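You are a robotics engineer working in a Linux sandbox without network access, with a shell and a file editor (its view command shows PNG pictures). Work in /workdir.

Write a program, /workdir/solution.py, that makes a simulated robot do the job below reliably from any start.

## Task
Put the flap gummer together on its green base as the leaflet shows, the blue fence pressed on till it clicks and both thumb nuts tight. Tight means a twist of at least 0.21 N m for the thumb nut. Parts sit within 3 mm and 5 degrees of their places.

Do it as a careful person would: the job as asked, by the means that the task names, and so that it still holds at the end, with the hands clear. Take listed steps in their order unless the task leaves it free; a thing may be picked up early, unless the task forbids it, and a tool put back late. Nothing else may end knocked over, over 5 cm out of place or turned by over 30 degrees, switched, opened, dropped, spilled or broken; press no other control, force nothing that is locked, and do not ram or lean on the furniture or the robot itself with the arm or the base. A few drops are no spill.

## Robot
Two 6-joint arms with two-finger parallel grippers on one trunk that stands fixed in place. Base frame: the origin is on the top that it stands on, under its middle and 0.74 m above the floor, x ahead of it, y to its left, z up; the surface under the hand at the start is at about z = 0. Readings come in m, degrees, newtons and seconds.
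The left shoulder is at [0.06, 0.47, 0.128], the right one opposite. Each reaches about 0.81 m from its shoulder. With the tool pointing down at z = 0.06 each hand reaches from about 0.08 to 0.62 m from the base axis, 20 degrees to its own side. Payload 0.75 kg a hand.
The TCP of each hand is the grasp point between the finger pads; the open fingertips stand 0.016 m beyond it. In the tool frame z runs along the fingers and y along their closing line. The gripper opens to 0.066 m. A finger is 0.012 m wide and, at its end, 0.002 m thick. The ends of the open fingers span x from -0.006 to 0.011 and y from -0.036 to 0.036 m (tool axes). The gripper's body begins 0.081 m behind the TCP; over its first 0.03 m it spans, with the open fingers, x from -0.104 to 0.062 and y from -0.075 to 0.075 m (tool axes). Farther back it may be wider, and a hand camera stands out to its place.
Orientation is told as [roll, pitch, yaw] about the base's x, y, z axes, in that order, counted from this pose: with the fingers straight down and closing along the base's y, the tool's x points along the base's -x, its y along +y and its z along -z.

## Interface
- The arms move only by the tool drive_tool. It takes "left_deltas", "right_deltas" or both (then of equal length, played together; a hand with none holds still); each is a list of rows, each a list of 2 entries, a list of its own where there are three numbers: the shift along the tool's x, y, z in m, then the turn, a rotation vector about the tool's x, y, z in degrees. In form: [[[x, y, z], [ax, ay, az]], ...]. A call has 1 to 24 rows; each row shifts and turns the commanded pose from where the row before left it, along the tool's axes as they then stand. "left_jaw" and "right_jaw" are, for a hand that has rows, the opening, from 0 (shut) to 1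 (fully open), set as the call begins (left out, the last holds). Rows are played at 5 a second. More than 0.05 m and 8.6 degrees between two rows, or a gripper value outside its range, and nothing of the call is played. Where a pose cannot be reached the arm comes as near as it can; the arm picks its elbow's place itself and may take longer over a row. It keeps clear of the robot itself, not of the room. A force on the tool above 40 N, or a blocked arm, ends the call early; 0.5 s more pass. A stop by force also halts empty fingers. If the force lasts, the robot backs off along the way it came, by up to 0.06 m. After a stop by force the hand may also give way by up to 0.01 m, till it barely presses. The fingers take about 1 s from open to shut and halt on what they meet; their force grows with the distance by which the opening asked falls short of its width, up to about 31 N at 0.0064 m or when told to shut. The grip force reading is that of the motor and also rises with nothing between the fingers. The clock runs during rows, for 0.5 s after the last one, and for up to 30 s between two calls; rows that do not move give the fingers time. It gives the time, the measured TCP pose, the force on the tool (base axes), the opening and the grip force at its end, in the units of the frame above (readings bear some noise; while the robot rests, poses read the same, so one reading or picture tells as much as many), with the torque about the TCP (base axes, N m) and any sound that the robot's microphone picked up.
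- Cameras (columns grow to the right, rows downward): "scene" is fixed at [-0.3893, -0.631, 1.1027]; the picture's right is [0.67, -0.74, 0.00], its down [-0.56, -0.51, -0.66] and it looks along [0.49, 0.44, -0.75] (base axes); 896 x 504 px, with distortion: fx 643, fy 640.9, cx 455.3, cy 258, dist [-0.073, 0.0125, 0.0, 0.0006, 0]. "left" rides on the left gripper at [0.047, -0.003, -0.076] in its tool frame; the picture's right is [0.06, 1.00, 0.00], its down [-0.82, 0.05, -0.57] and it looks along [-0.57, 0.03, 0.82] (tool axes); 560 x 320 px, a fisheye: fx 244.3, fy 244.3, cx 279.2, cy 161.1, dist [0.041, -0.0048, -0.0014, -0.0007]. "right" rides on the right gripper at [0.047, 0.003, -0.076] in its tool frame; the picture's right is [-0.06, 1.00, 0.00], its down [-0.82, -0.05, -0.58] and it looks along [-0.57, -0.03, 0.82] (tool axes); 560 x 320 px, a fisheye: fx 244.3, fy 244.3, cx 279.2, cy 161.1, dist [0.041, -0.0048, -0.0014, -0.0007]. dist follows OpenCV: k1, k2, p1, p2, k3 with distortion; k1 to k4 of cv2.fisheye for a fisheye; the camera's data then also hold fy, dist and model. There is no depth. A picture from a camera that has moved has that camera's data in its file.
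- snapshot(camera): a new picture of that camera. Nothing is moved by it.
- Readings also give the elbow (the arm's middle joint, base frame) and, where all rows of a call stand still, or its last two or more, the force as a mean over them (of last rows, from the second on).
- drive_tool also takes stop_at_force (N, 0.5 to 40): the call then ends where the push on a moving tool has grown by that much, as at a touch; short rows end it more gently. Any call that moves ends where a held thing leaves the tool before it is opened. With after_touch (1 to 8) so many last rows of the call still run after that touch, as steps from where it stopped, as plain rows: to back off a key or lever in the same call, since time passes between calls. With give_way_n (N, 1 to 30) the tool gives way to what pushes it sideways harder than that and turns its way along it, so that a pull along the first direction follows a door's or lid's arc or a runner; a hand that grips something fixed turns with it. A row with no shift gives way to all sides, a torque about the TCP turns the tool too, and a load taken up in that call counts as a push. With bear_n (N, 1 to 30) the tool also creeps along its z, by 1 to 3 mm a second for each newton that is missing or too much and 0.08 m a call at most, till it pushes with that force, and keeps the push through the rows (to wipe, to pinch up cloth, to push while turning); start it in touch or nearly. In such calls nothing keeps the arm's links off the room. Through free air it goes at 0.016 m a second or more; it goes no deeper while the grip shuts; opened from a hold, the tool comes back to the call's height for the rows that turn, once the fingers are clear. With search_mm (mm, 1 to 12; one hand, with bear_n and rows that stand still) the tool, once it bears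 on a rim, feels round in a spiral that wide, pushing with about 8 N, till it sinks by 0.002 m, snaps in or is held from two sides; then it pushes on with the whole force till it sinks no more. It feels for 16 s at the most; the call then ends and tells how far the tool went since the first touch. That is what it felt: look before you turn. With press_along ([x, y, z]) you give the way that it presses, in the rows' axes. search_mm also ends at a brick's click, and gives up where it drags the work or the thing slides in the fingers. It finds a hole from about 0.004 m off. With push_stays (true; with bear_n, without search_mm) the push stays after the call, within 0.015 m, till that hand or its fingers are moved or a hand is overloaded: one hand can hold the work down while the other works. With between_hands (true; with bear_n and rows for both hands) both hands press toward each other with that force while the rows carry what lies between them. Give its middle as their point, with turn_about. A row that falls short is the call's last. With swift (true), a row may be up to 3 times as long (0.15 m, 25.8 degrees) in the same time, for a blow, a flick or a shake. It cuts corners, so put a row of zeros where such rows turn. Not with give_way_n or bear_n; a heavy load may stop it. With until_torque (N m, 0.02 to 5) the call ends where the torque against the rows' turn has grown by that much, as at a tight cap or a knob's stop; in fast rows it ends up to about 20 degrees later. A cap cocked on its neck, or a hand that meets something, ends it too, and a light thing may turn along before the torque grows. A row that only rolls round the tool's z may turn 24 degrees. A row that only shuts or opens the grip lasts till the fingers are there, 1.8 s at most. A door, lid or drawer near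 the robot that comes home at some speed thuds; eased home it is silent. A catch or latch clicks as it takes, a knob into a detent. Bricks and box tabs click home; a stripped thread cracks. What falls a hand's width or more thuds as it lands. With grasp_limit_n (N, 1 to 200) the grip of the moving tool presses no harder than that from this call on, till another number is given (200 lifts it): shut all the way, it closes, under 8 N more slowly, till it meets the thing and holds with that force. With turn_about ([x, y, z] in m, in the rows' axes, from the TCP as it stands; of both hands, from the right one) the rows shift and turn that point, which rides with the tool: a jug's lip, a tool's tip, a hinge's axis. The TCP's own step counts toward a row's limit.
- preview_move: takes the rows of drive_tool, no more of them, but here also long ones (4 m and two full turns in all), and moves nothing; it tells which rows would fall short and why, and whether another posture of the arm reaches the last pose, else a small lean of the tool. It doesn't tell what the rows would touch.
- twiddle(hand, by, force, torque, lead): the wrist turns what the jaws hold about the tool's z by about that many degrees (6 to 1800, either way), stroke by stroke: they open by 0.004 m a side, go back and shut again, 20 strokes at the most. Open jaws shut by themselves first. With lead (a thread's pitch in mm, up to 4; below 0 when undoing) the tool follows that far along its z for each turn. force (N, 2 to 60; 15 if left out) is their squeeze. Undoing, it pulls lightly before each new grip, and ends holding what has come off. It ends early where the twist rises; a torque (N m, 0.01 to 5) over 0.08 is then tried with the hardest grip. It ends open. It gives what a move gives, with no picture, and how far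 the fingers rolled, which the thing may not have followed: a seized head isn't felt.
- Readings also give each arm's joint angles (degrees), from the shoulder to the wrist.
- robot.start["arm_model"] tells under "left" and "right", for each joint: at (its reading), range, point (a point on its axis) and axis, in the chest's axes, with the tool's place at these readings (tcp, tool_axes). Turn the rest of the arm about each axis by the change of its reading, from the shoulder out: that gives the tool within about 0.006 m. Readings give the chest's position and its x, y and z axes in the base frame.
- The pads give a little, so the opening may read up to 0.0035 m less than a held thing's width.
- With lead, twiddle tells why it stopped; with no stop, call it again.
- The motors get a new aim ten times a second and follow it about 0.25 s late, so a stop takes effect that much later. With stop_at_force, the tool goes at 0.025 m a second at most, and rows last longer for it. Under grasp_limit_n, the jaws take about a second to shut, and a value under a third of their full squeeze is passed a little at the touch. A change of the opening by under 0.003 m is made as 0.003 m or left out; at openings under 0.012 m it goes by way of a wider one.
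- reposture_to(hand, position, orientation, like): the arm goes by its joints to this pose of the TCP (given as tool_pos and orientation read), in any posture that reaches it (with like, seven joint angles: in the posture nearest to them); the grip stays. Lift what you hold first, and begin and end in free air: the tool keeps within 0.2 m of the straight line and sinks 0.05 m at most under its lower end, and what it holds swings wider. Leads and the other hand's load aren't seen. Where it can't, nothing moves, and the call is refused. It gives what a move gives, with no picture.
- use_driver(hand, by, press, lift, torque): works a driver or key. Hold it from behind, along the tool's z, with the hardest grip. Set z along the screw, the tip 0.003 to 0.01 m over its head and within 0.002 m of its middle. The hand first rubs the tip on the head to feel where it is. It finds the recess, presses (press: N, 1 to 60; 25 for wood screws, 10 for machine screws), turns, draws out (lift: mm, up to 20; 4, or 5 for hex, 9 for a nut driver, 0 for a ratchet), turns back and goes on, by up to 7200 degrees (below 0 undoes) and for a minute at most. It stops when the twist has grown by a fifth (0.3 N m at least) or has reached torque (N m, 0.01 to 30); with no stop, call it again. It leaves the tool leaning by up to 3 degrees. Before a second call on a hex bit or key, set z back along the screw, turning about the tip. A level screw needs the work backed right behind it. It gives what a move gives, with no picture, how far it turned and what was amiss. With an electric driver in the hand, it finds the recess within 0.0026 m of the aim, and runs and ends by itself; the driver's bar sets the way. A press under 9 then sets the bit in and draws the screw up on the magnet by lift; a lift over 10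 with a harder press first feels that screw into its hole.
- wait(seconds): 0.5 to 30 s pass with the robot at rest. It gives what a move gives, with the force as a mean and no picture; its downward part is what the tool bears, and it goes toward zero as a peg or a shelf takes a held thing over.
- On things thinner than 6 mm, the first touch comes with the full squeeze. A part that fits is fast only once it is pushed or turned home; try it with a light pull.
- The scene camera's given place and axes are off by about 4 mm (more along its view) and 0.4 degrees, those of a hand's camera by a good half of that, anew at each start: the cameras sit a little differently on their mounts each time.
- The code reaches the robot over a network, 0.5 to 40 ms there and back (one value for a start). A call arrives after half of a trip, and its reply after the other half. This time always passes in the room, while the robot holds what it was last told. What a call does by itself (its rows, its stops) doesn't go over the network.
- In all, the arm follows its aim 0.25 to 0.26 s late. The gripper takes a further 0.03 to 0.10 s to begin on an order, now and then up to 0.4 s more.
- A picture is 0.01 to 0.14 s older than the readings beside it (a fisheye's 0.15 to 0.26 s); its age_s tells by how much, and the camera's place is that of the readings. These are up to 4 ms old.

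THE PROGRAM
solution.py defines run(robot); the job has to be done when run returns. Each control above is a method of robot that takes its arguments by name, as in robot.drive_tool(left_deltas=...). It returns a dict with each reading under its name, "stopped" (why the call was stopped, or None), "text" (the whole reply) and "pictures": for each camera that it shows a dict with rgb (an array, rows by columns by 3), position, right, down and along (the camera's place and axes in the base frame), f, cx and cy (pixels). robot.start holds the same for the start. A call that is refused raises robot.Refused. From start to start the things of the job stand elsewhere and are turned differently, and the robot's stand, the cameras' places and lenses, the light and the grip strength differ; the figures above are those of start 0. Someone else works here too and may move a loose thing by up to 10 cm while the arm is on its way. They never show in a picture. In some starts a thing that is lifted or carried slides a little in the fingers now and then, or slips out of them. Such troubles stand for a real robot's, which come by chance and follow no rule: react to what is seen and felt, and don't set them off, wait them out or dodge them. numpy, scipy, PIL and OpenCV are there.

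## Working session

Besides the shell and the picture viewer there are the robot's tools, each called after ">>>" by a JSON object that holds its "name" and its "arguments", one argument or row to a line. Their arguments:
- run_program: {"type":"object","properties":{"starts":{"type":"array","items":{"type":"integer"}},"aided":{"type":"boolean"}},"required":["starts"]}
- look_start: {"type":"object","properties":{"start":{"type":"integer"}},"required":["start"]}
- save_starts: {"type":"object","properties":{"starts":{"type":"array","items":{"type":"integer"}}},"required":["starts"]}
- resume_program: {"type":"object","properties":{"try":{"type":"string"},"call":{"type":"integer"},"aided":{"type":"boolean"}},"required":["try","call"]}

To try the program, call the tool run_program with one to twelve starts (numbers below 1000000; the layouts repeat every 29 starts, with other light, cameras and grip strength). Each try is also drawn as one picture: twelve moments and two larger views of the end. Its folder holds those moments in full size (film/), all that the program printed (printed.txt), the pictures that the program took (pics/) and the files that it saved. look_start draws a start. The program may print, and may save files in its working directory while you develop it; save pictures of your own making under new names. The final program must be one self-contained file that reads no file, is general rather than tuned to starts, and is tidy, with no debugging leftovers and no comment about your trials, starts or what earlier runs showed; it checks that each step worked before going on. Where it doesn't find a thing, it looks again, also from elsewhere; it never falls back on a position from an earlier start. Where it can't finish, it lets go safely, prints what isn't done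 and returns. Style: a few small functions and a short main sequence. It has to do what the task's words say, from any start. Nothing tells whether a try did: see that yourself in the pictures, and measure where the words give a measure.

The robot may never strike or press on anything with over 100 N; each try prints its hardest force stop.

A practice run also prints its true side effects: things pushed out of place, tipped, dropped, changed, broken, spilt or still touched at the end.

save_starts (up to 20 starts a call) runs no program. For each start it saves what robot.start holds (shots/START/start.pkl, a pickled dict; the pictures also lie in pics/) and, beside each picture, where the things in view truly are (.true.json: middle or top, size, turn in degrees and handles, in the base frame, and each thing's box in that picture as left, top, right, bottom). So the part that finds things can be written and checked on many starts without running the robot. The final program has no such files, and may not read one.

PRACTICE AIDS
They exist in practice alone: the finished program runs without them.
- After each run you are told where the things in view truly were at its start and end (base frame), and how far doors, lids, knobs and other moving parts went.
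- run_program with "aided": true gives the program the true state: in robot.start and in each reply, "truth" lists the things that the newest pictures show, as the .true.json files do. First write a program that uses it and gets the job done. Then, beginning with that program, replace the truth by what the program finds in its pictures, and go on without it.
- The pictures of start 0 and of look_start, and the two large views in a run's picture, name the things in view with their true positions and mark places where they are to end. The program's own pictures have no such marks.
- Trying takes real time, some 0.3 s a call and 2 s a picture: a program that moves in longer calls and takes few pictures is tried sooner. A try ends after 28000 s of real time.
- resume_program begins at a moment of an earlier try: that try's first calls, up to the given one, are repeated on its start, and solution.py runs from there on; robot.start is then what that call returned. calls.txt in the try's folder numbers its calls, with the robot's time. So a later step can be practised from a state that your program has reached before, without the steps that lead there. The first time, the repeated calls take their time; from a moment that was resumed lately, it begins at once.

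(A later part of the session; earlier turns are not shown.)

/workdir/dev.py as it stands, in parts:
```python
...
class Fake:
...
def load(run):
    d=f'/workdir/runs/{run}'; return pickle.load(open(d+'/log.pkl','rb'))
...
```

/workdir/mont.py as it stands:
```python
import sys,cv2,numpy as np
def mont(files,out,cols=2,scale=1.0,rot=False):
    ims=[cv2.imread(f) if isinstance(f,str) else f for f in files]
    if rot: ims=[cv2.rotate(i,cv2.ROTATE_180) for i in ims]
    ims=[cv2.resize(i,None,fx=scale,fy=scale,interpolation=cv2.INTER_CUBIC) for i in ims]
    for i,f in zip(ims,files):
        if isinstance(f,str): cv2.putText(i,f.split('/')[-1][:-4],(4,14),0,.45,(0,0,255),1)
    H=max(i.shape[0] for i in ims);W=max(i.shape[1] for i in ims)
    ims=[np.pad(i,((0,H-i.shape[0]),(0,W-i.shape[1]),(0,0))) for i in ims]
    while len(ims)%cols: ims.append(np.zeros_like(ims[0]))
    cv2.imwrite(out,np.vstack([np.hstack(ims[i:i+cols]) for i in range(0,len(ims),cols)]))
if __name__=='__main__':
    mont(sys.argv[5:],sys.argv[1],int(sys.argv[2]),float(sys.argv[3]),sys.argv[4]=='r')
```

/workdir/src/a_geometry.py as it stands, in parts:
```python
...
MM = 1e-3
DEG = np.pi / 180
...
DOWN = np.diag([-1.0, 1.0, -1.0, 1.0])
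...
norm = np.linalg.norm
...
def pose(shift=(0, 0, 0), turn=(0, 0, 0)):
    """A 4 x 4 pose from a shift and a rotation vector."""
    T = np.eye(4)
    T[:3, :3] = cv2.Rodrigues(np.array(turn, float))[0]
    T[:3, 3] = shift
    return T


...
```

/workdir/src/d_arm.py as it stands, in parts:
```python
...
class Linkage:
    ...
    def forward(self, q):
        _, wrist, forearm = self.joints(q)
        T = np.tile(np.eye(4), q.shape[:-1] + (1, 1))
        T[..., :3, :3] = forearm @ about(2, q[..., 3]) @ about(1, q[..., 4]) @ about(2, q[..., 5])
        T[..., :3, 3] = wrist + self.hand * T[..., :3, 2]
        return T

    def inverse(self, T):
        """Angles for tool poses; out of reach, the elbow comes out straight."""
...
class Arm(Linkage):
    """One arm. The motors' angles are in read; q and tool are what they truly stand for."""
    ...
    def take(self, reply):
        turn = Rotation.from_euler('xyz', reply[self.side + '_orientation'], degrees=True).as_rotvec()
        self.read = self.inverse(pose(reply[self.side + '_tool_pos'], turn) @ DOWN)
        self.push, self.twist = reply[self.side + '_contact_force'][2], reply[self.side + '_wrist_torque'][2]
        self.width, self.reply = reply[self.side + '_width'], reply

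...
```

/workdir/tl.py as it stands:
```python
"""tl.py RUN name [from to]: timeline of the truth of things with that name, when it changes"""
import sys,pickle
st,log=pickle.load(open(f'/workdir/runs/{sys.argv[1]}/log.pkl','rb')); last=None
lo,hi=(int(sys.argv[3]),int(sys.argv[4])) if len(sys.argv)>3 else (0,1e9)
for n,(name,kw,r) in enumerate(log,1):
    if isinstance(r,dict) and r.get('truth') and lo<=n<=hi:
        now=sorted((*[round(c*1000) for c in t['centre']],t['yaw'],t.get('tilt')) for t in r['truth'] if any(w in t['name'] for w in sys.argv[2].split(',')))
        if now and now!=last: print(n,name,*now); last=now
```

```bash
cd /workdir && cat seg.sh; ./seg.sh 023_start16 266 320 | cut -c1-260; python tl.py 023_start16 "feed board" 230 330
```

```text
#!/bin/sh
awk -v a=$2 -v b=$3 '($1+0>=a && $1+0<=b) || ($1+0==0 && p) {print; p=1; next} {p=0}' /workdir/runs/$1/printed.txt | grep -v "${4:-trim\|follow\|!!\| bear \|  base }" | sed "s/{'stopped': 'stopped in row [0-9]* ([a-z]* hand): \([^;]*\);.*/\1/; s/{.*since the first touch/{/" | cut -c1-170
 266   check base 0.85 part 1.00 0.94 245 [-0.1 -0.7 0.2 | -0.1 0.6 0.0]
 266 MOVE paper fence right score -2.1 seat grip [4.0 0.0 20.1 | 0.0 6.0 0.0] from [426.8 -147.0 0.0 | 0.0 0.0 138.5] to [204.6 57.1 62.0 | 0.0 0.0 -0.1]
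 276    grasp miss [-0.1 0.0 0.8 | -0.3 -0.4 0.2]
 277    width 12.9 [0.2 0.0 -1.6 | 0.0 -0.4 0.0]
 279    held 0.86 121 [-0.0 -0.1 -2.0 | 0.0 -0.0 -0.0]
 281    held 0.82 118 [0.2 -0.2 -2.4 | 0.0 -0.3 -0.1]
 281   over entry [-4.6 -1.3 25.3 | -0.4 0.3 0.8]
 283    held 0.84 117 [0.3 -0.2 -2.4 | 0.0 -0.6 -0.0]
 283   over entry [-1.7 -1.3 -0.5 | -0.4 -0.2 0.1]
 285    held 0.84 120 [0.5 -0.1 -2.7 | 0.0 -0.5 -0.1]
 285   over entry [-3.3 -1.7 -0.5 | -0.4 0.4 0.2]
 287    held 0.82 117 [0.4 -0.2 -2.6 | -0.0 -0.6 0.1]
 287   over entry [-1.7 -2.9 0.5 | -0.6 0.0 0.2]
 289    held 0.80 114 [0.4 -0.2 -2.6 | 0.0 -0.8 -0.0]
 289   over entry [-2.0 -3.2 1.2 | -0.6 0.3 0.2]
 296   dipped [-1.2 2.2 -3.1 | 1.6 -1.5 0.1] F [3.0, 10.4, 10.2] 
 298   caught 0 [-2.4 6.7 -5.3 | 1.8 -1.4 0.2] F [-2.5, -6.7, -0.8] 
 299    lowered -8 [-2.1 6.6 -5.2 | 1.2 0.0 0.2] F [-1.6, 1.6, 2.5] 
 300    lowered -10 [-1.7 3.9 -1.4 | 1.2 0.0 0.1] F [-0.1, 4.4, 1.9] 
the paper fence does not click
 314    held 0.83 117 [0.3 -0.1 -2.0 | 0.0 -0.9 -0.1]
 316    lowered -1 [0.5 -0.7 -1.8 | -0.7 0.3 0.0] F [0.2, -1.7, 8.6] 
 318    opened [-0.1 0.0 -0.4 | -0.0 0.1 -0.0] 0.0
 320 MOVE paper fence right score -2.1 seat grip [4.0 0.0 20.1 | 0.0 6.0 0.0] from [284.9 -188.0 0.1 | 0.0 0.0 -13.6] to [204.6 57.1 62.0 | 0.0 0.0 -0.1]
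230 drive_tool (203, 0, 75, -90.0, 1)
231 drive_tool (202, -1, 76, -90.0, 1)
232 drive_tool (202, 1, 75, -90.0, 1)
233 drive_tool (201, 0, 76, -90.0, 1)
234 drive_tool (202, 0, 66, -90.0, 2)
235 drive_tool (202, 0, 62, -90.0, 0)
236 drive_tool (202, -1, 62, -90.0, 0)
291 drive_tool (202, 0, 65, -91.0, 4)
292 drive_tool (202, 0, 65, -90.0, 4)
293 drive_tool (202, 1, 66, -90.0, 6)
294 drive_tool (202, 0, 65, -90.0, 4)
296 drive_tool (202, 3, 72, -91.0, 13)
297 drive_tool (200, 25, 96, -92.0, 51)
298 reposture_to (200, 21, 93, -91.0, 45)
299 drive_tool (201, 21, 93, -90.0, 45)
300 drive_tool (201, 13, 88, -90.0, 35)
301 drive_tool (202, 25, 95, -91.0, 51)
302 reposture_to (202, 26, 95, -90.0, 51)
303 drive_tool (202, 27, 94, -90.0, 51)
304 reposture_to (202, 26, 94, -90.0, 51)
305 drive_tool (201, 28, 94, -93.0, 51)
307 drive_tool (201, 35, 84, -94.0, 49)
308 reposture_to (201, 36, 83, -94.0, 49)
309 drive_tool (202, 45, 73, -94.0, 46)
310 reposture_to (202, 45, 72, -94.0, 46)
312 drive_tool (206, 79, 44, -95.0, 31)
```

```bash
cd /workdir && ./seg.sh 023_start18 250 293 | cut -c1-220; python tl.py 023_start18 "paper fence" 255 300;  ./seg.sh 023_start15 215 273 | cut -c1-160 | grep -v '!!'
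```

```text
 250   check base 0.85 part 0.96 0.82 220 [0.4 -0.3 0.8 | 0.1 -0.2 0.1]
 250 MOVE paper fence right score -1.6 seat grip [4.0 0.0 20.1 | 0.0 6.0 0.0] from [161.0 -151.2 0.0 | 0.0 0.0 136.0] to [193.0 54.9 62.0 | 0.0 0.0 -0.0]
 258    grasp miss [-0.3 0.1 0.0 | -0.8 0.4 0.1]
 259    width 12.7 [-0.4 0.0 -0.7 | 0.0 0.4 0.0]
 261    held 0.85 115 [-1.0 -0.2 -0.0 | -0.0 1.4 0.1]
 263    held 0.81 112 [-0.4 -0.2 -0.6 | 0.0 1.0 0.0]
 263   over entry [-1.4 -1.2 27.6 | -0.1 -0.8 -0.1]
 265    held 0.80 110 [-0.3 -0.2 -0.6 | -0.0 0.8 0.0]
 265   over entry [-3.1 1.4 7.4 | 0.6 -0.8 0.0]
 268   dipped [-0.5 0.5 -2.2 | -0.1 -1.2 0.0] F [1.0, 2.9, 1.7] 
 269    lowered -1 [-0.2 0.8 0.9 | 0.2 -0.1 -0.0] F [-0.9, 1.0, 1.4] 
 270    lowered -4 [-0.0 0.8 -1.5 | 0.2 -0.1 0.1] F [0.2, 1.9, 1.7] 
 271    lowered -6 [0.1 1.3 -2.4 | 0.3 -0.1 0.1] F [0.2, 4.0, 5.6] 
 272    lowered -8 [0.1 1.8 -3.2 | 0.5 -0.0 -0.0] F [0.8, 4.8, 11.0] 
the paper fence does not click
 286    held 0.85 116 [-0.5 0.0 -0.4 | 0.0 0.6 0.0]
 288    lowered -1 [0.3 0.3 -1.2 | -0.0 -0.1 0.0] F [0.1, 0.9, 2.1] 
 289    lowered -4 [0.7 0.2 -2.2 | -0.0 -0.2 0.0] F [0.1, 0.8, 6.4] 
 291    opened [-0.0 -0.4 -0.1 | 0.2 -0.0 -0.1] 0.2
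 293 MOVE paper fence right score -1.6 seat grip [4.0 0.0 20.1 | 0.0 6.0 0.0] from [379.8 -252.6 -0.4 | 0.0 0.0 42.2] to [193.0 54.9 62.0 | 0.0 0.0 -0.0]
255 snapshot (170, -148, 8, 46.0, 0)
259 drive_tool (169, -149, 8, 46.0, 0)
260 drive_tool (169, -150, 67, 46.0, 1)
262 drive_tool (200, 58, 108, 90.0, 2)
264 drive_tool (199, 59, 87, 90.0, 2)
266 drive_tool (204, 58, 86, 90.0, 2)
267 drive_tool (202, 59, 86, 90.0, 2)
268 drive_tool (202, 58, 78, 90.0, 2)
269 drive_tool (202, 58, 74, 90.0, 1)
270 drive_tool (202, 59, 71, 90.0, 1)
271 drive_tool (202, 59, 70, 90.0, 1)
272 drive_tool (203, 59, 70, 90.0, 1)
274 reposture_to (202, 59, 70, 90.0, 1)
275 drive_tool (202, 60, 70, 90.0, 1)
276 reposture_to (202, 59, 70, 90.0, 1)
277 drive_tool (203, 60, 69, 90.0, 1)
278 reposture_to (203, 59, 70, 90.0, 1)
279 drive_tool (203, 60, 69, 90.0, 1)
280 reposture_to (203, 59, 70, 90.0, 1)
281 drive_tool (203, 60, 69, 90.0, 1)
282 reposture_to (203, 59, 70, 90.0, 1)
284 drive_tool (203, 59, 131, 90.0, 1)
285 drive_tool (392, -253, 69, 132.0, 2)
287 drive_tool (391, -251, 20, 132.0, 1)
288 drive_tool (391, -250, 9, 132.0, 1)
289 drive_tool (392, -250, 8, 132.0, 1)
290 drive_tool (391, -250, 8, 132.0, 1)
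291 drive_tool (391, -250, 8, 132.0, 0)
 215   check base 0.87 part 0.82 0.92 52 [0.9 0.3 -0.7 | 0.0 0.1 -0.3]
 215 MOVE feed board left score -0.0 seat grip [-3.0 0.0 18.0 | 0.0 0.0 180.0] from [462.1 476.2 2.7 | 0.0 0.0 67.4] to [249.5 100.3 52.0 | 0.0 0.0 90.8]
 222    other way round
 228    grasp miss [0.4 0.2 1.0 | 2.0 -0.8 -170.4]
 229    width 49.3 [0.1 0.0 0.0 | 0.0 -1.1 0.0]
 231    held 0.04 12 [1.5 -0.3 -0.7 | 0.1 -3.4 -0.1]
 233    held 0.08 30 [1.3 -0.4 -0.6 | 0.1 -3.6 0.1]
 233   over entry [1.3 -2.9 30.9 | -0.7 -0.0 0.3]
 235    held 0.04 11 [1.5 -0.2 -0.8 | 0.0 -3.7 -0.0]
 235   over entry [-1.0 -0.5 5.6 | -0.5 0.4 0.4]
 236   dipped [-0.9 -0.3 -0.3 | 0.1 -0.5 0.2] F [-2.9, 5.3, 7.6] 
 238   caught 0 [0.3 1.4 7.2 | 0.0 -0.9 0.6] F [-1.2, 1.4, 4.8] 
 239    lowered -1 [-0.4 0.9 7.0 | 0.1 0.3 -0.0] F [-2.5, 3.1, 16.1] 
 241   caught 1 [0.9 10.3 6.7 | -0.0 0.5 -0.5] F [0.6, -0.4, 6.3] 
 242    lowered -1 [-4.7 1.9 6.5 | -0.6 1.0 -0.3] F [-5.5, 6.5, 9.6] 
 244   caught 2 [-1.7 -0.3 6.6 | 0.5 -0.2 0.1] F [-1.4, 5.6, 5.4] 
 245    lowered -1 [-1.9 -0.4 6.4 | -0.4 0.8 0.1] F [0.3, -0.5, 11.5] 
 247   caught 3 [-5.3 -0.9 6.2 | -0.2 0.3 -1.1] F [-0.3, -0.1, 5.8] 
 248    lowered -1 [-2.6 0.0 6.4 | -0.4 1.3 0.1] F [1.8, -5.5, 4.7] 
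 249    lowered -4 [-2.4 -0.2 6.3 | -0.4 1.3 0.2] F [-3.1, 3.4, 14.0] 
 251   caught 4 [-2.4 10.3 5.5 | -0.5 0.3 0.1] F [-0.7, -0.2, 4.1] 
 252    lowered -1 [-4.9 3.5 5.9 | -0.0 1.1 -0.2] F [-3.9, 4.7, 7.7] 
 254   caught 5 [-0.5 -1.9 5.7 | 0.1 -0.5 0.1] F [-2.5, 4.5, 4.7] 
 255    lowered -1 [-0.8 -1.9 5.7 | -0.5 0.7 0.2] F [2.6, -3.1, 5.8] 
 256    lowered -4 [-0.9 -2.0 5.6 | -0.5 0.9 0.2] F [0.3, 2.9, 15.0] 
 258   caught 6 [-3.6 -2.4 5.4 | 0.3 0.0 -1.1] F [0.0, -0.5, 6.3] 
 260    held 0.45 130 [1.5 -0.1 -2.5 | -0.0 -4.5 -0.1]
 260    held WIDE 0.76 224 [-5.0 0.2 -4.2 | 0.1 -3.5 0.2]
 260   over entry [-6.9 -1.0 23.1 | -0.2 0.1 -0.4]
 262    held 0.74 223 [-5.0 0.2 -4.1 | -0.0 -3.6 0.1]
 262   over entry [-0.5 1.0 5.0 | 0.1 0.3 0.3]
 264   dipped [0.4 -0.5 -5.6 | 0.2 -0.7 -0.1] F [-0.9, 2.5, 0.6] 
 265    lowered -1 [0.5 -0.0 -0.7 | -0.0 -0.1 0.2] F [2.8, -5.1, -1.3] 
 266    lowered -4 [0.6 -0.0 -1.1 | -0.0 0.1 0.0] F [0.2, 0.6, 9.3] 
 268    opened [-0.1 0.1 -0.0 | 0.0 -0.0 0.0] 0.1
 271   check base 0.80 part 0.69 0.64 172 [1.0 -0.7 4.2 | 0.4 -4.6 -0.9]
 273   check base 0.79 part 0.74 0.68 160 [0.4 0.0 -0.0 | -0.2 -1.5 -0.3]
 273 MOVE delivery board left score -1.4 seat grip [-13.1 0.0 18.7 | 0.0 -6.0 0.0] from [445.8 619.5 1.5 | 0.0 0.0 14.6] to [369.6 101.9 52.0 | 0.0 0.0 90.8]
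```

```bash
cd /workdir && python tl.py 023_start18 "feed board" 262 323; python tl.py 023_start18 "paper fence" 303 323; ./seg.sh 023_start18 303 323; python tl.py 023_start16 "paper fence" 279 297; ./seg.sh 023_start16 279 296 xxx; python show.py 023_start15 218 220 222 023_start16 283
```

```text
262 drive_tool (202, -1, 62, -90.0, 0)
268 drive_tool (202, 0, 62, -90.0, 0)
269 drive_tool (202, 1, 62, -90.0, 0)
271 drive_tool (202, 1, 63, -90.0, 2)
272 drive_tool (202, 1, 66, -90.0, 6)
273 drive_tool (202, 1, 66, -90.0, 5)
274 reposture_to (202, 1, 65, -90.0, 4)
275 drive_tool (202, 1, 66, -90.0, 6)
277 drive_tool (203, 2, 66, -90.0, 6)
278 reposture_to (203, 1, 66, -90.0, 6)
279 drive_tool (202, 1, 66, -90.0, 6)
280 reposture_to (202, 1, 66, -90.0, 5)
281 drive_tool (202, 2, 66, -90.0, 6)
282 reposture_to (202, 1, 66, -90.0, 5)
284 drive_tool (202, 1, 62, -90.0, 0)
311 drive_tool (203, 1, 63, -90.0, 1)
312 drive_tool (203, 1, 67, -90.0, 6)
313 drive_tool (202, 3, 73, -90.0, 14)
314 drive_tool (201, 1, 67, -91.0, 6)
315 reposture_to (202, 0, 63, -90.0, 2)
316 drive_tool (202, 1, 63, -90.0, 2)
318 drive_tool (202, 1, 64, -90.0, 3)
319 drive_tool (202, 1, 62, -90.0, 0)
303 snapshot (391, -249, 68, 132.0, 0)
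304 drive_tool (201, 59, 108, 90.0, 1)
306 drive_tool (202, 60, 87, 90.0, 1)
308 drive_tool (201, 58, 87, 90.0, 0)
309 drive_tool (201, 58, 90, 90.0, 0)
310 drive_tool (202, 59, 91, 90.0, 0)
311 drive_tool (201, 59, 80, 90.0, 1)
312 drive_tool (201, 60, 79, 90.0, 1)
313 drive_tool (201, 62, 77, 90.0, 1)
314 drive_tool (202, 60, 70, 89.0, 0)
315 reposture_to (202, 59, 71, 90.0, 0)
318 drive_tool (202, 59, 69, 90.0, 1)
319 drive_tool (202, 59, 70, 90.0, 1)
320 drive_tool (202, 59, 70, 90.0, 0)
 303    held 0.87 120 [-2.2 -0.1 -2.4 | 0.0 -1.3 0.1]
 305    held 0.84 118 [-1.9 -0.2 -3.0 | 0.0 -1.5 0.1]
 305   over entry [-0.8 -1.3 28.0 | 0.2 -0.2 0.4]
 307    held 0.80 108 [-1.8 -0.1 -3.1 | 0.0 -1.5 -0.0]
 307   over entry [0.7 1.6 7.1 | 0.3 -0.2 0.4]
 311   dipped [-0.3 0.4 -0.3 | -0.9 0.4 -0.2] F [-1.9, -6.3, 3.9] 
 312    lowered -1 [-0.5 1.7 5.7 | 0.9 -0.1 0.2] F [2.7, 9.7, 3.4] 
 313    lowered -4 [-0.5 3.5 4.1 | 1.3 -0.1 -0.1] F [-2.1, -2.6, 7.3] 
 315   caught 0 [0.2 0.3 -2.0 | -0.2 -0.1 -0.3] F [-2.1, -7.3, 1.0] 
 316    lowered -5 [0.3 0.9 -1.9 | -0.0 -0.0 -0.2] F [1.4, 8.6, 1.8] 
 317    lowered -7 [0.3 0.9 -2.0 | 0.2 -0.0 -0.2] F [2.9, 7.3, 3.7] 
 318    lowered -10 [0.6 0.5 -3.6 | 0.6 -0.1 0.0] F [1.8, 3.0, 13.7] {'heard': 'snap'}
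 320    opened [-0.6 0.7 0.5 | -0.2 -0.1 0.1] 0.0
 323   check base 0.77 part 0.90 0.84 124 [0.4 0.3 0.6 | -0.5 0.5 -0.0]
 323 MOVE bearing block right score -6.2 relay grip [13.0 0.0 41.0 | 0.0 0.0 180.0] from [403.9 -144.6 0.6 | 0.0 0.0 89.7] to [196.3 -3.7 62.0 | -0.0 -0.0 -109.0]
279 snapshot (422, -147, 67, 49.0, 1)
280 drive_tool (196, 56, 106, -89.0, 1)
282 drive_tool (199, 56, 80, -90.0, 1)
284 drive_tool (197, 56, 80, -90.0, 0)
286 drive_tool (199, 54, 81, -90.0, 0)
288 drive_tool (199, 54, 82, -90.0, 0)
291 drive_tool (200, 57, 79, -90.0, 1)
293 drive_tool (200, 58, 79, -90.0, 1)
294 drive_tool (199, 57, 79, -90.0, 2)
296 drive_tool (199, 60, 77, -90.0, 3)
297 drive_tool (198, 64, 66, -90.0, 3)
 279    held 0.86 121 [-0.0 -0.1 -2.0 | 0.0 -0.0 -0.0]
 281    held 0.82 118 [0.2 -0.2 -2.4 | 0.0 -0.3 -0.1]
 281    base 0.64 479 [0.4 0.2 -0.7 | 0.4 -0.4 -0.1]
 281   over entry [-4.6 -1.3 25.3 | -0.4 0.3 0.8]
 283    held 0.84 117 [0.3 -0.2 -2.4 | 0.0 -0.6 -0.0]
 283    base 0.59 394 [-0.6 -0.8 -0.0 | 0.0 0.1 -0.1]
 283   over entry [-1.7 -1.3 -0.5 | -0.4 -0.2 0.1]
 285    held 0.84 120 [0.5 -0.1 -2.7 | 0.0 -0.5 -0.1]
 285    base 0.54 349 [0.5 0.4 0.4 | 0.0 -0.1 0.0]
 285   over entry [-3.3 -1.7 -0.5 | -0.4 0.4 0.2]
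 287    held 0.82 117 [0.4 -0.2 -2.6 | -0.0 -0.6 0.1]
 287    base 0.60 395 [0.0 -0.2 0.1 | -0.0 0.0 -0.1]
 287   over entry [-1.7 -2.9 0.5 | -0.6 0.0 0.2]
 289    held 0.80 114 [0.4 -0.2 -2.6 | 0.0 -0.8 -0.0]
 289    base 0.72 474 [-0.1 -0.1 -0.1 | -0.1 0.0 -0.1]
 289   over entry [-2.0 -3.2 1.2 | -0.6 0.3 0.2]
 290       trim [ 0.    0.    0.   -0.24 -0.97  0.09] [ 2.   3.2 -0.2 -0.2]
 291       trim [ 0.    0.    0.   -0.22 -0.14 -0.24] [ 1.   0.2 -0.1  0.2]
 292       trim [ 0.    0.    0.   -0.23 -0.19  0.43] [ 1.1  0.4 -0.1 -0.5]
 293       trim [ 0.    0.    0.   -0.28 -0.02  0.04] [ 1.  -0.3 -0.1 -0. ]
 294       trim [ 0.    0.    0.   -0.29 -0.17  0.03] [ 1.2  0.3 -0.1 -0. ]
 296   dipped [-1.2 2.2 -3.1 | 1.6 -1.5 0.1] F [3.0, 10.4, 10.2] 
```

View /workdir/v/a.png

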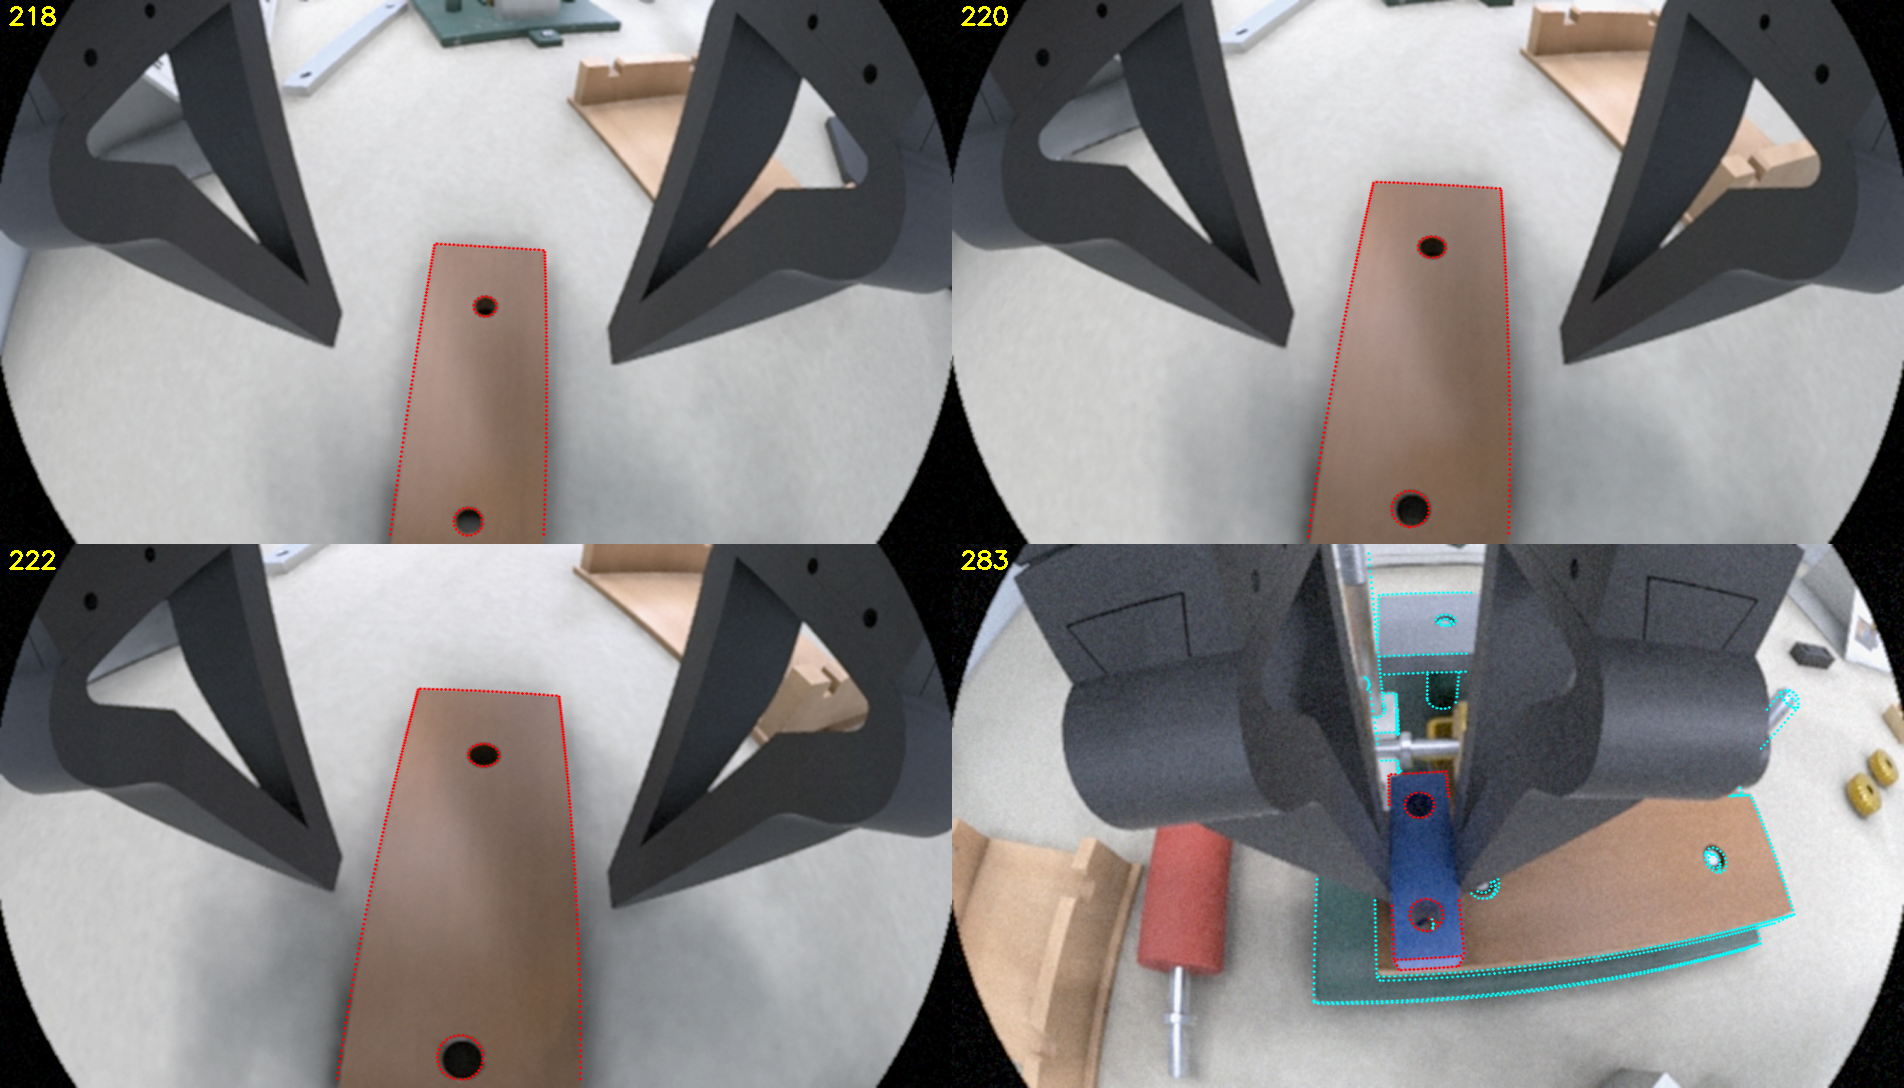

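```bash
cd /workdir && cat > jl.py <<'EOF'
"""jl.py RUN side from to: commanded vs read joints"""
from dev import *
run,side,a,b=sys.argv[1],sys.argv[2],int(sys.argv[3]),int(sys.argv[4])
st,log=load(run); arm=Arm(Fake(st),side); cmd=arm.forward(arm.read)
for n,(name,kw,r) in enumerate(log,1):
    if not isinstance(r,dict) or name=='snapshot': continue
    if name=='drive_tool' and side+'_deltas' in kw:
        for s,t in kw[side+'_deltas']: cmd=cmd@pose(s,np.array(t)*DEG)
    elif name=='reposture_to' and kw['hand']==side:
        cmd=pose(kw['position'],Rotation.from_euler('xyz',kw['orientation'],degrees=True).as_rotvec())@DOWN
    else: continue
    before=arm.read; arm.take(r); c=arm.inverse(cmd)
    if a<=n<=b: print(n,name[:5],'q',(arm.read/DEG).round(0),'moved',((arm.read-before)/DEG).round(2),'cmd-read',((c-arm.read)/DEG).round(2),((cmd-arm.forward(arm.read))[:3,3]/MM).round(1),r[side+'_contact_force'])
EOF
python jl.py 023_start16 right 268 297; python - <<'EOF'
import pickle,numpy as np
ck=pickle.load(open('/workdir/runs/023_start16/check.pkl','rb'))
for k in ck: print(k,[(a['learned']*57.3).round(2).tolist() for a in ck[k]['arms']][1])
EOF
```

```text
268 drive q [ 46.  41.  65.  -8.  74. -93.] moved [ 32.26  44.85 -24.96  -6.38 -19.87 -34.92] cmd-read [-0.33 -0.52 -1.5   0.27  0.18 -0.29] [ 6.2  3.4 12. ] [-4.3, -4.5, -0.7]
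270 drive q [ 45.  43.  69.  -8.  68. -93.] moved [-0.35  2.19  3.59 -0.05 -5.99  0.21] cmd-read [-0.74 -0.27 -0.84  0.52  0.2   0.37] [ 6.  -0.6  6.3] [0.9, 0.7, 1.0]
272 drive q [ 45.  44.  71.  -8.  65. -92.] moved [-0.08  1.36  1.44 -0.06 -2.77  0.39] cmd-read [-0.71 -0.26 -0.88  0.1   0.18  0.54] [ 7.2 -0.9  6.4] [1.5, 0.1, 1.6]
274 drive q [ 45.  44.  71.  -9.  65. -91.] moved [-0.02 -0.03  0.04 -0.76 -0.45  0.9 ] cmd-read [-0.15 -1.06 -0.92  0.38  0.01  0.21] [ 4.8  4.7 13.5] [1.5, 1.3, -0.6]
275 drive q [ 45.  44.  71.  -8.  64. -91.] moved [ 0.03  0.04  0.18  0.21 -0.32 -0.13] cmd-read [-0.2  -1.13 -1.07  0.69  0.25 -0.37] [ 4.5  5.1 14.6] [0.5, 0.4, -0.5]
276 drive q [ 45.  44.  71.  -8.  64. -92.] moved [ 0.01  0.14  0.08  0.09 -0.12 -0.1 ] cmd-read [-0.18 -0.13 -0.99  0.22  0.3   0.04] [3.9 2.6 5.8] [-0.4, 0.7, 2.8]
277 drive q [ 45.  45.  71.  -8.  64. -92.] moved [ 0.01  0.29 -0.01 -0.03  0.21 -0.04] cmd-read [-0.19 -0.43 -0.97  0.26  0.09  0.07] [4.7 3.5 8.2] [-2.1, -2.1, 2.5]
278 drive q [ 45.  40.  67.  -8.  73. -93.] moved [-0.05 -4.52 -4.29  0.9   8.91 -1.72] cmd-read [-0.12 -1.71 -1.62  0.05  0.36  0.17] [ 6.   4.8 23. ] [0.2, 0.3, -3.9]
280 drive q [73. 56. 32.  4. 94. 72.] moved [ 28.17  15.34 -34.55  12.01  21.06 165.32] cmd-read [-0.15  0.37 -2.37  0.07  0.84 -0.01] [2.4 4.  8.8] [-0.7, -0.1, 2.2]
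282 drive q [73. 55. 37.  4. 89. 72.] moved [-0.25 -0.15  5.19 -0.07 -5.17 -0.04] cmd-read [-0.75 -0.09 -2.37  0.04  1.07  0.25] [ 8.2  2.7 13.2] [1.5, 4.2, 3.5]
284 drive q [73. 55. 37.  5. 89. 72.] moved [-0.1   0.05 -0.06  0.47  0.18 -0.2 ] cmd-read [-0.81 -0.26 -2.36  0.35  0.88 -0.25] [ 8.   3.6 14.9] [0.5, 2.9, 0.5]
286 drive q [73. 55. 37.  4. 90. 72.] moved [-0.06  0.01 -0.25 -0.38  0.43 -0.03] cmd-read [-0.83 -0.16 -2.45  0.22  0.63  0.43] [ 8.9  4.4 14.3] [-2.7, -6.8, -0.4]
288 drive q [73. 55. 37.  5. 90. 72.] moved [-0.15  0.06 -0.18  0.48  0.27  0.05] cmd-read [-0.74 -0.09 -2.54  0.18  0.61  0.36] [ 8.3  4.9 14.1] [-2.9, -7.7, -0.3]
290 drive q [73. 55. 37.  5. 90. 72.] moved [ 0.03 -0.11  0.16 -0.06 -0.18  0.02] cmd-read [-0.76  0.25 -3.05  0.05  1.06  0.52] [ 9.   4.7 13.4] [-2.2, -6.0, -0.7]
291 drive q [73. 55. 38.  5. 88. 72.] moved [ 0.07 -0.27  0.95 -0.19 -1.72  0.31] cmd-read [-0.31 -0.87 -2.1   0.04  1.02  0.17] [ 4.1  3.5 19.3] [2.1, 8.2, 4.0]
292 drive q [73. 55. 38.  5. 88. 71.] moved [-0.01 -0.21  0.38  0.05 -0.3  -0.73] cmd-read [-0.24 -0.89 -1.53 -0.19  0.56  0.16] [ 4.1  3.1 16.5] [3.9, 9.0, 4.0]
293 drive q [73. 55. 38.  4. 87. 72.] moved [ 0.15 -0.1   0.22 -0.34 -0.38  0.55] cmd-read [-0.41 -0.97 -1.36  0.11  0.61  0.21] [ 4.4  2.3 16.4] [2.1, 8.6, 4.6]
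294 drive q [73. 55. 39.  4. 87. 72.] moved [ 0.12 -0.27  0.43 -0.28 -0.26  0.12] cmd-read [-0.39 -0.78 -1.57  0.04  0.72  0.19] [ 4.6  2.5 15.7] [2.7, 9.6, 4.7]
295 drive q [73. 54. 39.  4. 87. 72.] moved [ 0.1  -0.25  0.43 -0.25 -0.37 -0.01] cmd-read [-0.39 -0.75 -1.58 -0.01  0.65  0.21] [ 4.8  2.8 15.5] [2.3, 8.1, 4.1]
296 drive q [73. 54. 40.  4. 86. 72.] moved [ 0.06 -0.07  0.49  0.06 -1.24 -0.08] cmd-read [-0.37  0.67 -1.64  0.14  1.74  0.11] [ 2.8 -1.1  2.2] [3.0, 10.4, 10.2]
297 drive q [73. 56. 39.  4. 84. 72.] moved [ 0.2   1.35 -0.38  0.16 -1.13  0.02] cmd-read [-0.56 -0.68 -1.26 -0.02  2.88  0.1 ] [ 3.9 -5.9 13.1] [0.0, 0.8, 0.8]
0 [[0.0, 0.0, 0.0, 0.0, 0.0, 0.0], [0.0, 0.0, 0.0, 0.0, 0.0, 0.0]]
1 [[0.0, 0.0, 0.0, 0.0, 0.0, 0.0], [0.0, 0.0, 0.0, 0.0, 0.0, 0.0]]
2 [[-0.04, -0.06, 0.03, 0.06, -0.0, -0.09], [0.07, -0.07, 0.04, 0.08, 0.01, 0.05]]
3 [[-0.11, 0.05, -0.2, 0.2, 0.13, -0.15], [0.14, 0.04, -0.14, 0.11, -0.08, -0.04]]
4 [[-0.11, 0.05, -0.2, 0.2, 0.13, -0.15], [0.14, 0.04, -0.14, 0.11, -0.08, -0.04]]
5 [[-0.11, 0.05, -0.2, 0.2, 0.13, -0.15], [0.14, 0.04, -0.14, 0.11, -0.08, -0.04]]
6 [[-0.11, 0.05, -0.2, 0.2, 0.13, -0.15], [0.14, 0.04, -0.14, 0.11, -0.08, -0.04]]
```

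```bash
cd /workdir && cat > leadfit.py <<'EOF'
from dev import *
import os
rows=[]
for d in sorted(glob.glob('runs/02[03]_*')+glob.glob('runs/017_*')):
  run=d.split('/')[-1]; st,log=load(run)
  for side in('left','right'):
    arm=Arm(Fake(st),side); cmd=arm.forward(arm.read); ok=False
    for n,(name,kw,r) in enumerate(log,1):
        if not isinstance(r,dict) or name=='snapshot': continue
        path=[cmd]
        if name=='drive_tool' and side+'_deltas' in kw:
            for s,t in kw[side+'_deltas']:
                if norm(s)+norm(t)>0: cmd=cmd@pose(s,np.array(t)*DEG); path.append(cmd)
            if r['stopped'] or 'bear_n' in kw or any('reach' in k for k in r): ok=False
        elif name=='reposture_to' and kw['hand']==side:
            cmd=pose(kw['position'],Rotation.from_euler('xyz',kw['orientation'],degrees=True).as_rotvec())@DOWN; ok=True
        else: continue
        before=arm.read; arm.take(r); c=arm.inverse(cmd)
        if ok and len(path)>2 and abs(r[side+'_contact_force'][2])<5.5 and (n<len(log) and log[n][0]=='snapshot'):
            P=arm.inverse(np.array(path))
            rows.append((run,side,n,arm.read,arm.read-before,c-arm.read,P[-1]-P[-2],arm.width,np.array(r[side+'_joint angles'])))
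pickle.dump(rows,open('leadrows.pkl','wb')); print(len(rows))
EOF
timeout 570 python leadfit.py && python - <<'EOF'
import pickle,numpy as np,cv2
rows=pickle.load(open('/workdir/leadrows.pkl','rb')); D=180/np.pi
q,mv,d,last=(np.array([r[k] for r in rows]) for k in (3,4,5,6))
up,fo=np.sin(q[:,1,None]),np.sin(q[:,1,None]+q[:,2,None])
load=np.array([0, 0.49, 0.12, 0, 0, 0]) - up * [0, 0.95, 0, 0, 0, 0] - fo * [0, 1.08, 0.77, 0, 0, 0]
fr=np.array([0.24, 0.4, 0.48, 0.12, 0.17, 0.28]) + abs(up) * [0, 0.53, 0, 0, 0, 0]
res=d*D-load-np.sign(last)*fr
good=(abs(last)*D>0.3)&(np.sign(last)==np.sign(mv))&(abs(mv)*D>1)
for lo,hi in((20,30),(30,35),(35,40),(40,45),(45,50),(50,60),(60,70),(70,80),(80,100),(100,120),(120,160)):
    m=(q[:,2]*D>=lo)&(q[:,2]*D<hi)
    print(lo,hi,m.sum(),' '.join('%5.2f±%.2f(%3d)'%(np.median(res[m&good[:,j],j]),res[m&good[:,j],j].std(),(m&good[:,j]).sum()) if (m&good[:,j]).any() else ' '*15 for j in range(6)))
EOF
```

```text
2345
20 30 12 -0.08±0.29(  4) -0.36±0.56(  6)  0.39±0.83( 11) -0.10±0.00(  1) -0.28±0.53(  8) -0.13±0.21(  4)
30 35 41  0.03±0.24(  9) -0.03±0.39( 18) -0.02±0.60( 36) -0.11±0.03(  3)  0.04±0.40( 31)  0.08±0.22( 16)
35 40 69  0.11±0.27( 22) -0.00±0.47( 31) -0.00±0.83( 63) -0.17±0.11( 13) -0.00±0.46( 60)  0.04±0.20( 39)
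40 45 148  0.12±0.26( 34)  0.09±0.35( 67) -0.13±0.56(116) -0.07±0.17( 26)  0.05±0.34(110)  0.07±0.22( 78)
45 50 121 -0.02±0.26( 28) -0.03±0.30( 69) -0.09±0.53(111) -0.14±0.22( 10)  0.05±0.34(107) -0.10±0.23( 42)
50 60 241  0.01±0.19( 55) -0.05±0.31(145) -0.01±0.48(196) -0.04±0.21( 29)  0.09±0.32(188) -0.02±0.20( 84)
60 70 533 -0.03±0.18(272) -0.01±0.25(352)  0.02±0.40(402)  0.01±0.18( 44)  0.06±0.31(340) -0.00±0.22(327)
70 80 224 -0.01±0.18( 44) -0.07±0.23(143) -0.01±0.35(185)  0.03±0.20( 20)  0.07±0.28(184) -0.03±0.26( 83)
80 100 587 -0.01±0.20(284) -0.02±0.23(476) -0.01±0.28(501)  0.02±0.21( 69)  0.09±0.32(434)  0.00±0.26(360)
100 120 234 -0.01±0.22( 63) -0.14±0.23(225) -0.04±0.23(229)  0.01±0.23( 57)  0.07±0.30(231) -0.03±0.30(107)
120 160 135 -0.01±0.25( 42) -0.15±0.37(122) -0.08±0.20(122)  0.00±0.24( 66)  0.05±0.31(129)  0.02±0.34( 97)
```

```bash
cd /workdir && python - <<'EOF'
import pickle,numpy as np,cv2
np.set_printoptions(suppress=True,linewidth=200)
rows=pickle.load(open('/workdir/leadrows.pkl','rb')); D=180/np.pi
q,mv,d,last=(np.array([r[k] for r in rows]) for k in (3,4,5,6))
up,fo=np.sin(q[:,1,None]),np.sin(q[:,1,None]+q[:,2,None])
load=np.array([0, 0.49, 0.12, 0, 0, 0]) - up * [0, 0.95, 0, 0, 0, 0] - fo * [0, 1.08, 0.77, 0, 0, 0]
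fr=np.array([0.24, 0.4, 0.48, 0.12, 0.17, 0.28]) + abs(up) * [0, 0.53, 0, 0, 0, 0]
res=d*D-load-np.sign(last)*fr
good=(abs(last)*D>0.3)&(np.sign(last)==np.sign(mv))&(abs(mv)*D>1)
for i,r in enumerate(rows):
    if r[0]=='023_start16' and r[1]=='right' and r[2]>60 and r[2]<400: print(r[2],(q[i]*D).round(),r[8],np.where(good[i],res[i],np.nan).round(1),np.sign(last[i]))
EOF
```

```text
91 [ 71.  -3. 122.  21.  60.  89.] [ 70.8 -14.6   0.  133.6  21.4  59.7  88.6] [-0.4  nan -0.1  0.3  0.3 -0.6] [ 1.  1.  1.  1. -1.  1.]
93 [ 71.   2. 126.  23.  53.  84.] [ 70.9  -9.6   0.  137.   23.5  52.7  83.7] [ nan -0.3  0.2  0.5 -0.  -0.5] [-1.  1.  1.  1. -1. -1.]
95 [ 71.   4. 128.  25.  48.  81.] [ 70.5  -7.2   0.  139.1  25.4  48.3  80.8] [ nan -0.1 -0.1  0.4  0.2 -0.6] [-1.  1.  1.  1. -1. -1.]
100 [ 70.  -3. 122.  21.  61.  88.] [ 70.5 -14.    0.  133.   21.2  60.7  87.5] [ nan -0.2  0.2  0.4 -0.3 -0.4] [-1. -1. -1. -1.  1.  1.]
103 [  61.   56.   36.  -13.   73. -142.] [  60.9   44.7    0.    46.9  -13.4   72.7 -141.8] [-0.1 -0.2  0.3  0.1 -0.3 -0.2] [-1.  1. -1. -1. -1. -1.]
149 [ 63.   0. 118.   9.  53. 133.] [ 63.  -11.2   0.  128.9   9.2  53.4 132.7] [-0.2  nan -0.5  0.4  0.2 -0.2] [ 1.  1.  1.  1. -1.  1.]
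151 [ 63.   4. 122.  10.  45. 131.] [ 63.   -7.3   0.  133.2  10.2  45.3 131.1] [ nan  0.1 -0.5  0.6  0.  -0.1] [-1.  1.  1.  1. -1. -1.]
153 [ 63.   6. 124.  12.  41. 129.] [ 62.9  -4.8   0.  135.   11.7  40.9 129.1] [ nan  0.1 -0.7  0.3  0.4  0.1] [-1.  1.  1.  1. -1. -1.]
158 [ 63.  -0. 118.   9.  53. 133.] [ 62.9 -11.7   0.  129.7   9.   52.9 132.8] [ nan  0.2 -0.4  0.4 -0.1 -0.2] [ 1. -1. -1. -1.  1.  1.]
161 [  69.   26.   68.  -14.   82. -111.] [  68.7   14.3    0.    79.2  -13.8   82.1 -111.1] [ nan  0.1 -0.4  0.2  0.1 -0.2] [ 1.  1. -1. -1. -1. -1.]
163 [  69.   26.   71.  -14.   78. -110.] [  68.6   14.5    0.    82.7  -13.6   78.5 -110.4] [ nan  nan -0.8  nan  0.4  nan] [-1.  1.  1.  1. -1.  1.]
181 [  68.   25.   68.  -13.   82. -112.] [  68.3   13.7    0.    79.7  -13.4   82.  -111.6] [ nan  nan -0.8  nan  0.3  0. ] [ 1. -1. -1.  1.  1. -1.]
268 [ 46.  41.  65.  -8.  74. -93.] [ 45.6  29.5   0.   76.7  -7.9  73.8 -92.8] [-0.6 -0.1 -0.4  0.4  0.3 -0. ] [ 1.  1. -1. -1. -1. -1.]
270 [ 45.  43.  69.  -8.  68. -93.] [ 45.3  31.6   0.   80.3  -7.9  67.8 -92.7] [ nan  0.1 -0.7  nan  0.4  nan] [-1.  1.  1. -1. -1.  1.]
272 [ 45.  44.  71.  -8.  65. -92.] [ 45.2  33.    0.   81.7  -8.   65.1 -92.3] [ nan  0.1 -0.8  nan  0.4  nan] [-1.  1.  1. -1. -1.  1.]
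278 [ 45.  40.  67.  -8.  73. -93.] [ 45.2  28.9   0.   77.7  -7.6  73.3 -93.3] [ nan  0.2 -0.5  nan  0.2  nan] [ 0. -1. -1.  1.  1. -1.]
280 [73. 56. 32.  4. 94. 72.] [73.3 44.2  0.  43.3  4.5 94.2 72. ] [nan 0.9 nan nan nan nan] [ 1.  1.  1. -1. -1. -1.]
282 [73. 55. 37.  4. 89. 72.] [73.1 44.2  0.  48.3  4.5 89.2 71.8] [ nan  nan -2.2  nan  1.2  nan] [-1.  1.  1. -1. -1.  1.]
286 [73. 55. 37.  4. 90. 72.] [72.9 44.2  0.  48.1  4.5 89.7 71.7] [nan nan nan nan nan nan] [-1.  1. -1. -1.  1.  1.]
313 [48. 21. 96.  5. 67. 58.] [ 47.8   9.9   0.  107.1   5.4  66.8  57.7] [ 0.1  0.1 -0.1  nan  0.   0.5] [-1. -1.  1. -1. -1. -1.]
323 [49. 25. 99.  5. 60. 58.] [ 48.8  13.3   0.  110.3   4.8  60.1  58.2] [ nan -0.1 -0.   nan  0.1  nan] [ 1.  1.  1.  1. -1. -1.]
325 [ 48.  27. 101.   5.  57.  58.] [ 48.2  15.3   0.  111.7   5.3  56.6  57.7] [ nan -0.2  0.   nan  0.   nan] [-1.  1.  1.  1. -1. -1.]
332 [48. 21. 95.  5. 68. 58.] [ 48.2  10.1   0.  106.3   5.4  68.4  58.2] [ nan -0.1  0.2  nan -0.   nan] [-1. -1. -1. -1.  1.  1.]
334 [72. 58. 28.  7. 97. 72.] [72.  46.3  0.  38.8  6.9 97.  72.1] [ nan -0.4  0.8  nan  nan  nan] [ 1.  1. -1. -1. -1. -1.]
336 [72. 57. 31.  7. 93. 72.] [72.  46.   0.  42.7  6.7 93.2 71.7] [ nan  nan  0.7  nan -0.3  nan] [ 1. -1.  1. -1. -1. -1.]
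338 [72. 58. 32.  7. 93. 72.] [72.1 46.4  0.  43.5  6.7 92.9 71.7] [nan nan nan nan nan nan] [ 1.  1.  1. -1. -1.  1.]
371 [ 40.  38.  77.  -8.  64. -98.] [ 40.2  26.6   0.   88.7  -7.9  63.8 -98.1] [ nan  0.  -0.1  nan  0.1  nan] [ 1.  1.  1. -1. -1.  1.]
373 [ 40.  40.  79.  -8.  61. -98.] [ 39.7  28.3   0.   89.8  -7.8  61.  -98.1] [ nan -0.1  0.1  nan -0.2  nan] [-1.  1.  1. -1. -1.  1.]
378 [  40.   36.   73.   -6.   70. -100.] [  39.7   24.3    0.    84.3   -6.2   70.4 -100.2] [ nan -0.2  0.6  nan -0.7  nan] [ 1. -1. -1.  1.  1. -1.]
380 [74. 56. 31.  2. 94. 73.] [73.9 44.4  0.  41.9  2.1 94.2 72.6] [ nan -0.2  0.4  nan  nan  nan] [ 1.  1. -1. -1. -1. -1.]
384 [ 37.  27.  88.   1.  62. 140.] [ 37.2  15.3   0.   99.    1.5  62.4 140.1] [-0.   0.  -0.1  nan  0.2  0. ] [-1. -1.  1. -1. -1.  1.]
396 [ 37.  29.  91.   3.  55. 139.] [ 37.   18.2   0.  102.4   3.3  54.9 138.6] [ nan -0.  -0.   nan -0.1  nan] [ 1.  1.  1.  1. -1. -1.]
398 [ 37.  31.  92.   4.  52. 138.] [ 37.   20.1   0.  103.4   3.5  52.1 138.3] [ nan -0.2  nan  nan -0.4  nan] [-1.  1.  1.  1. -1. -1.]
```

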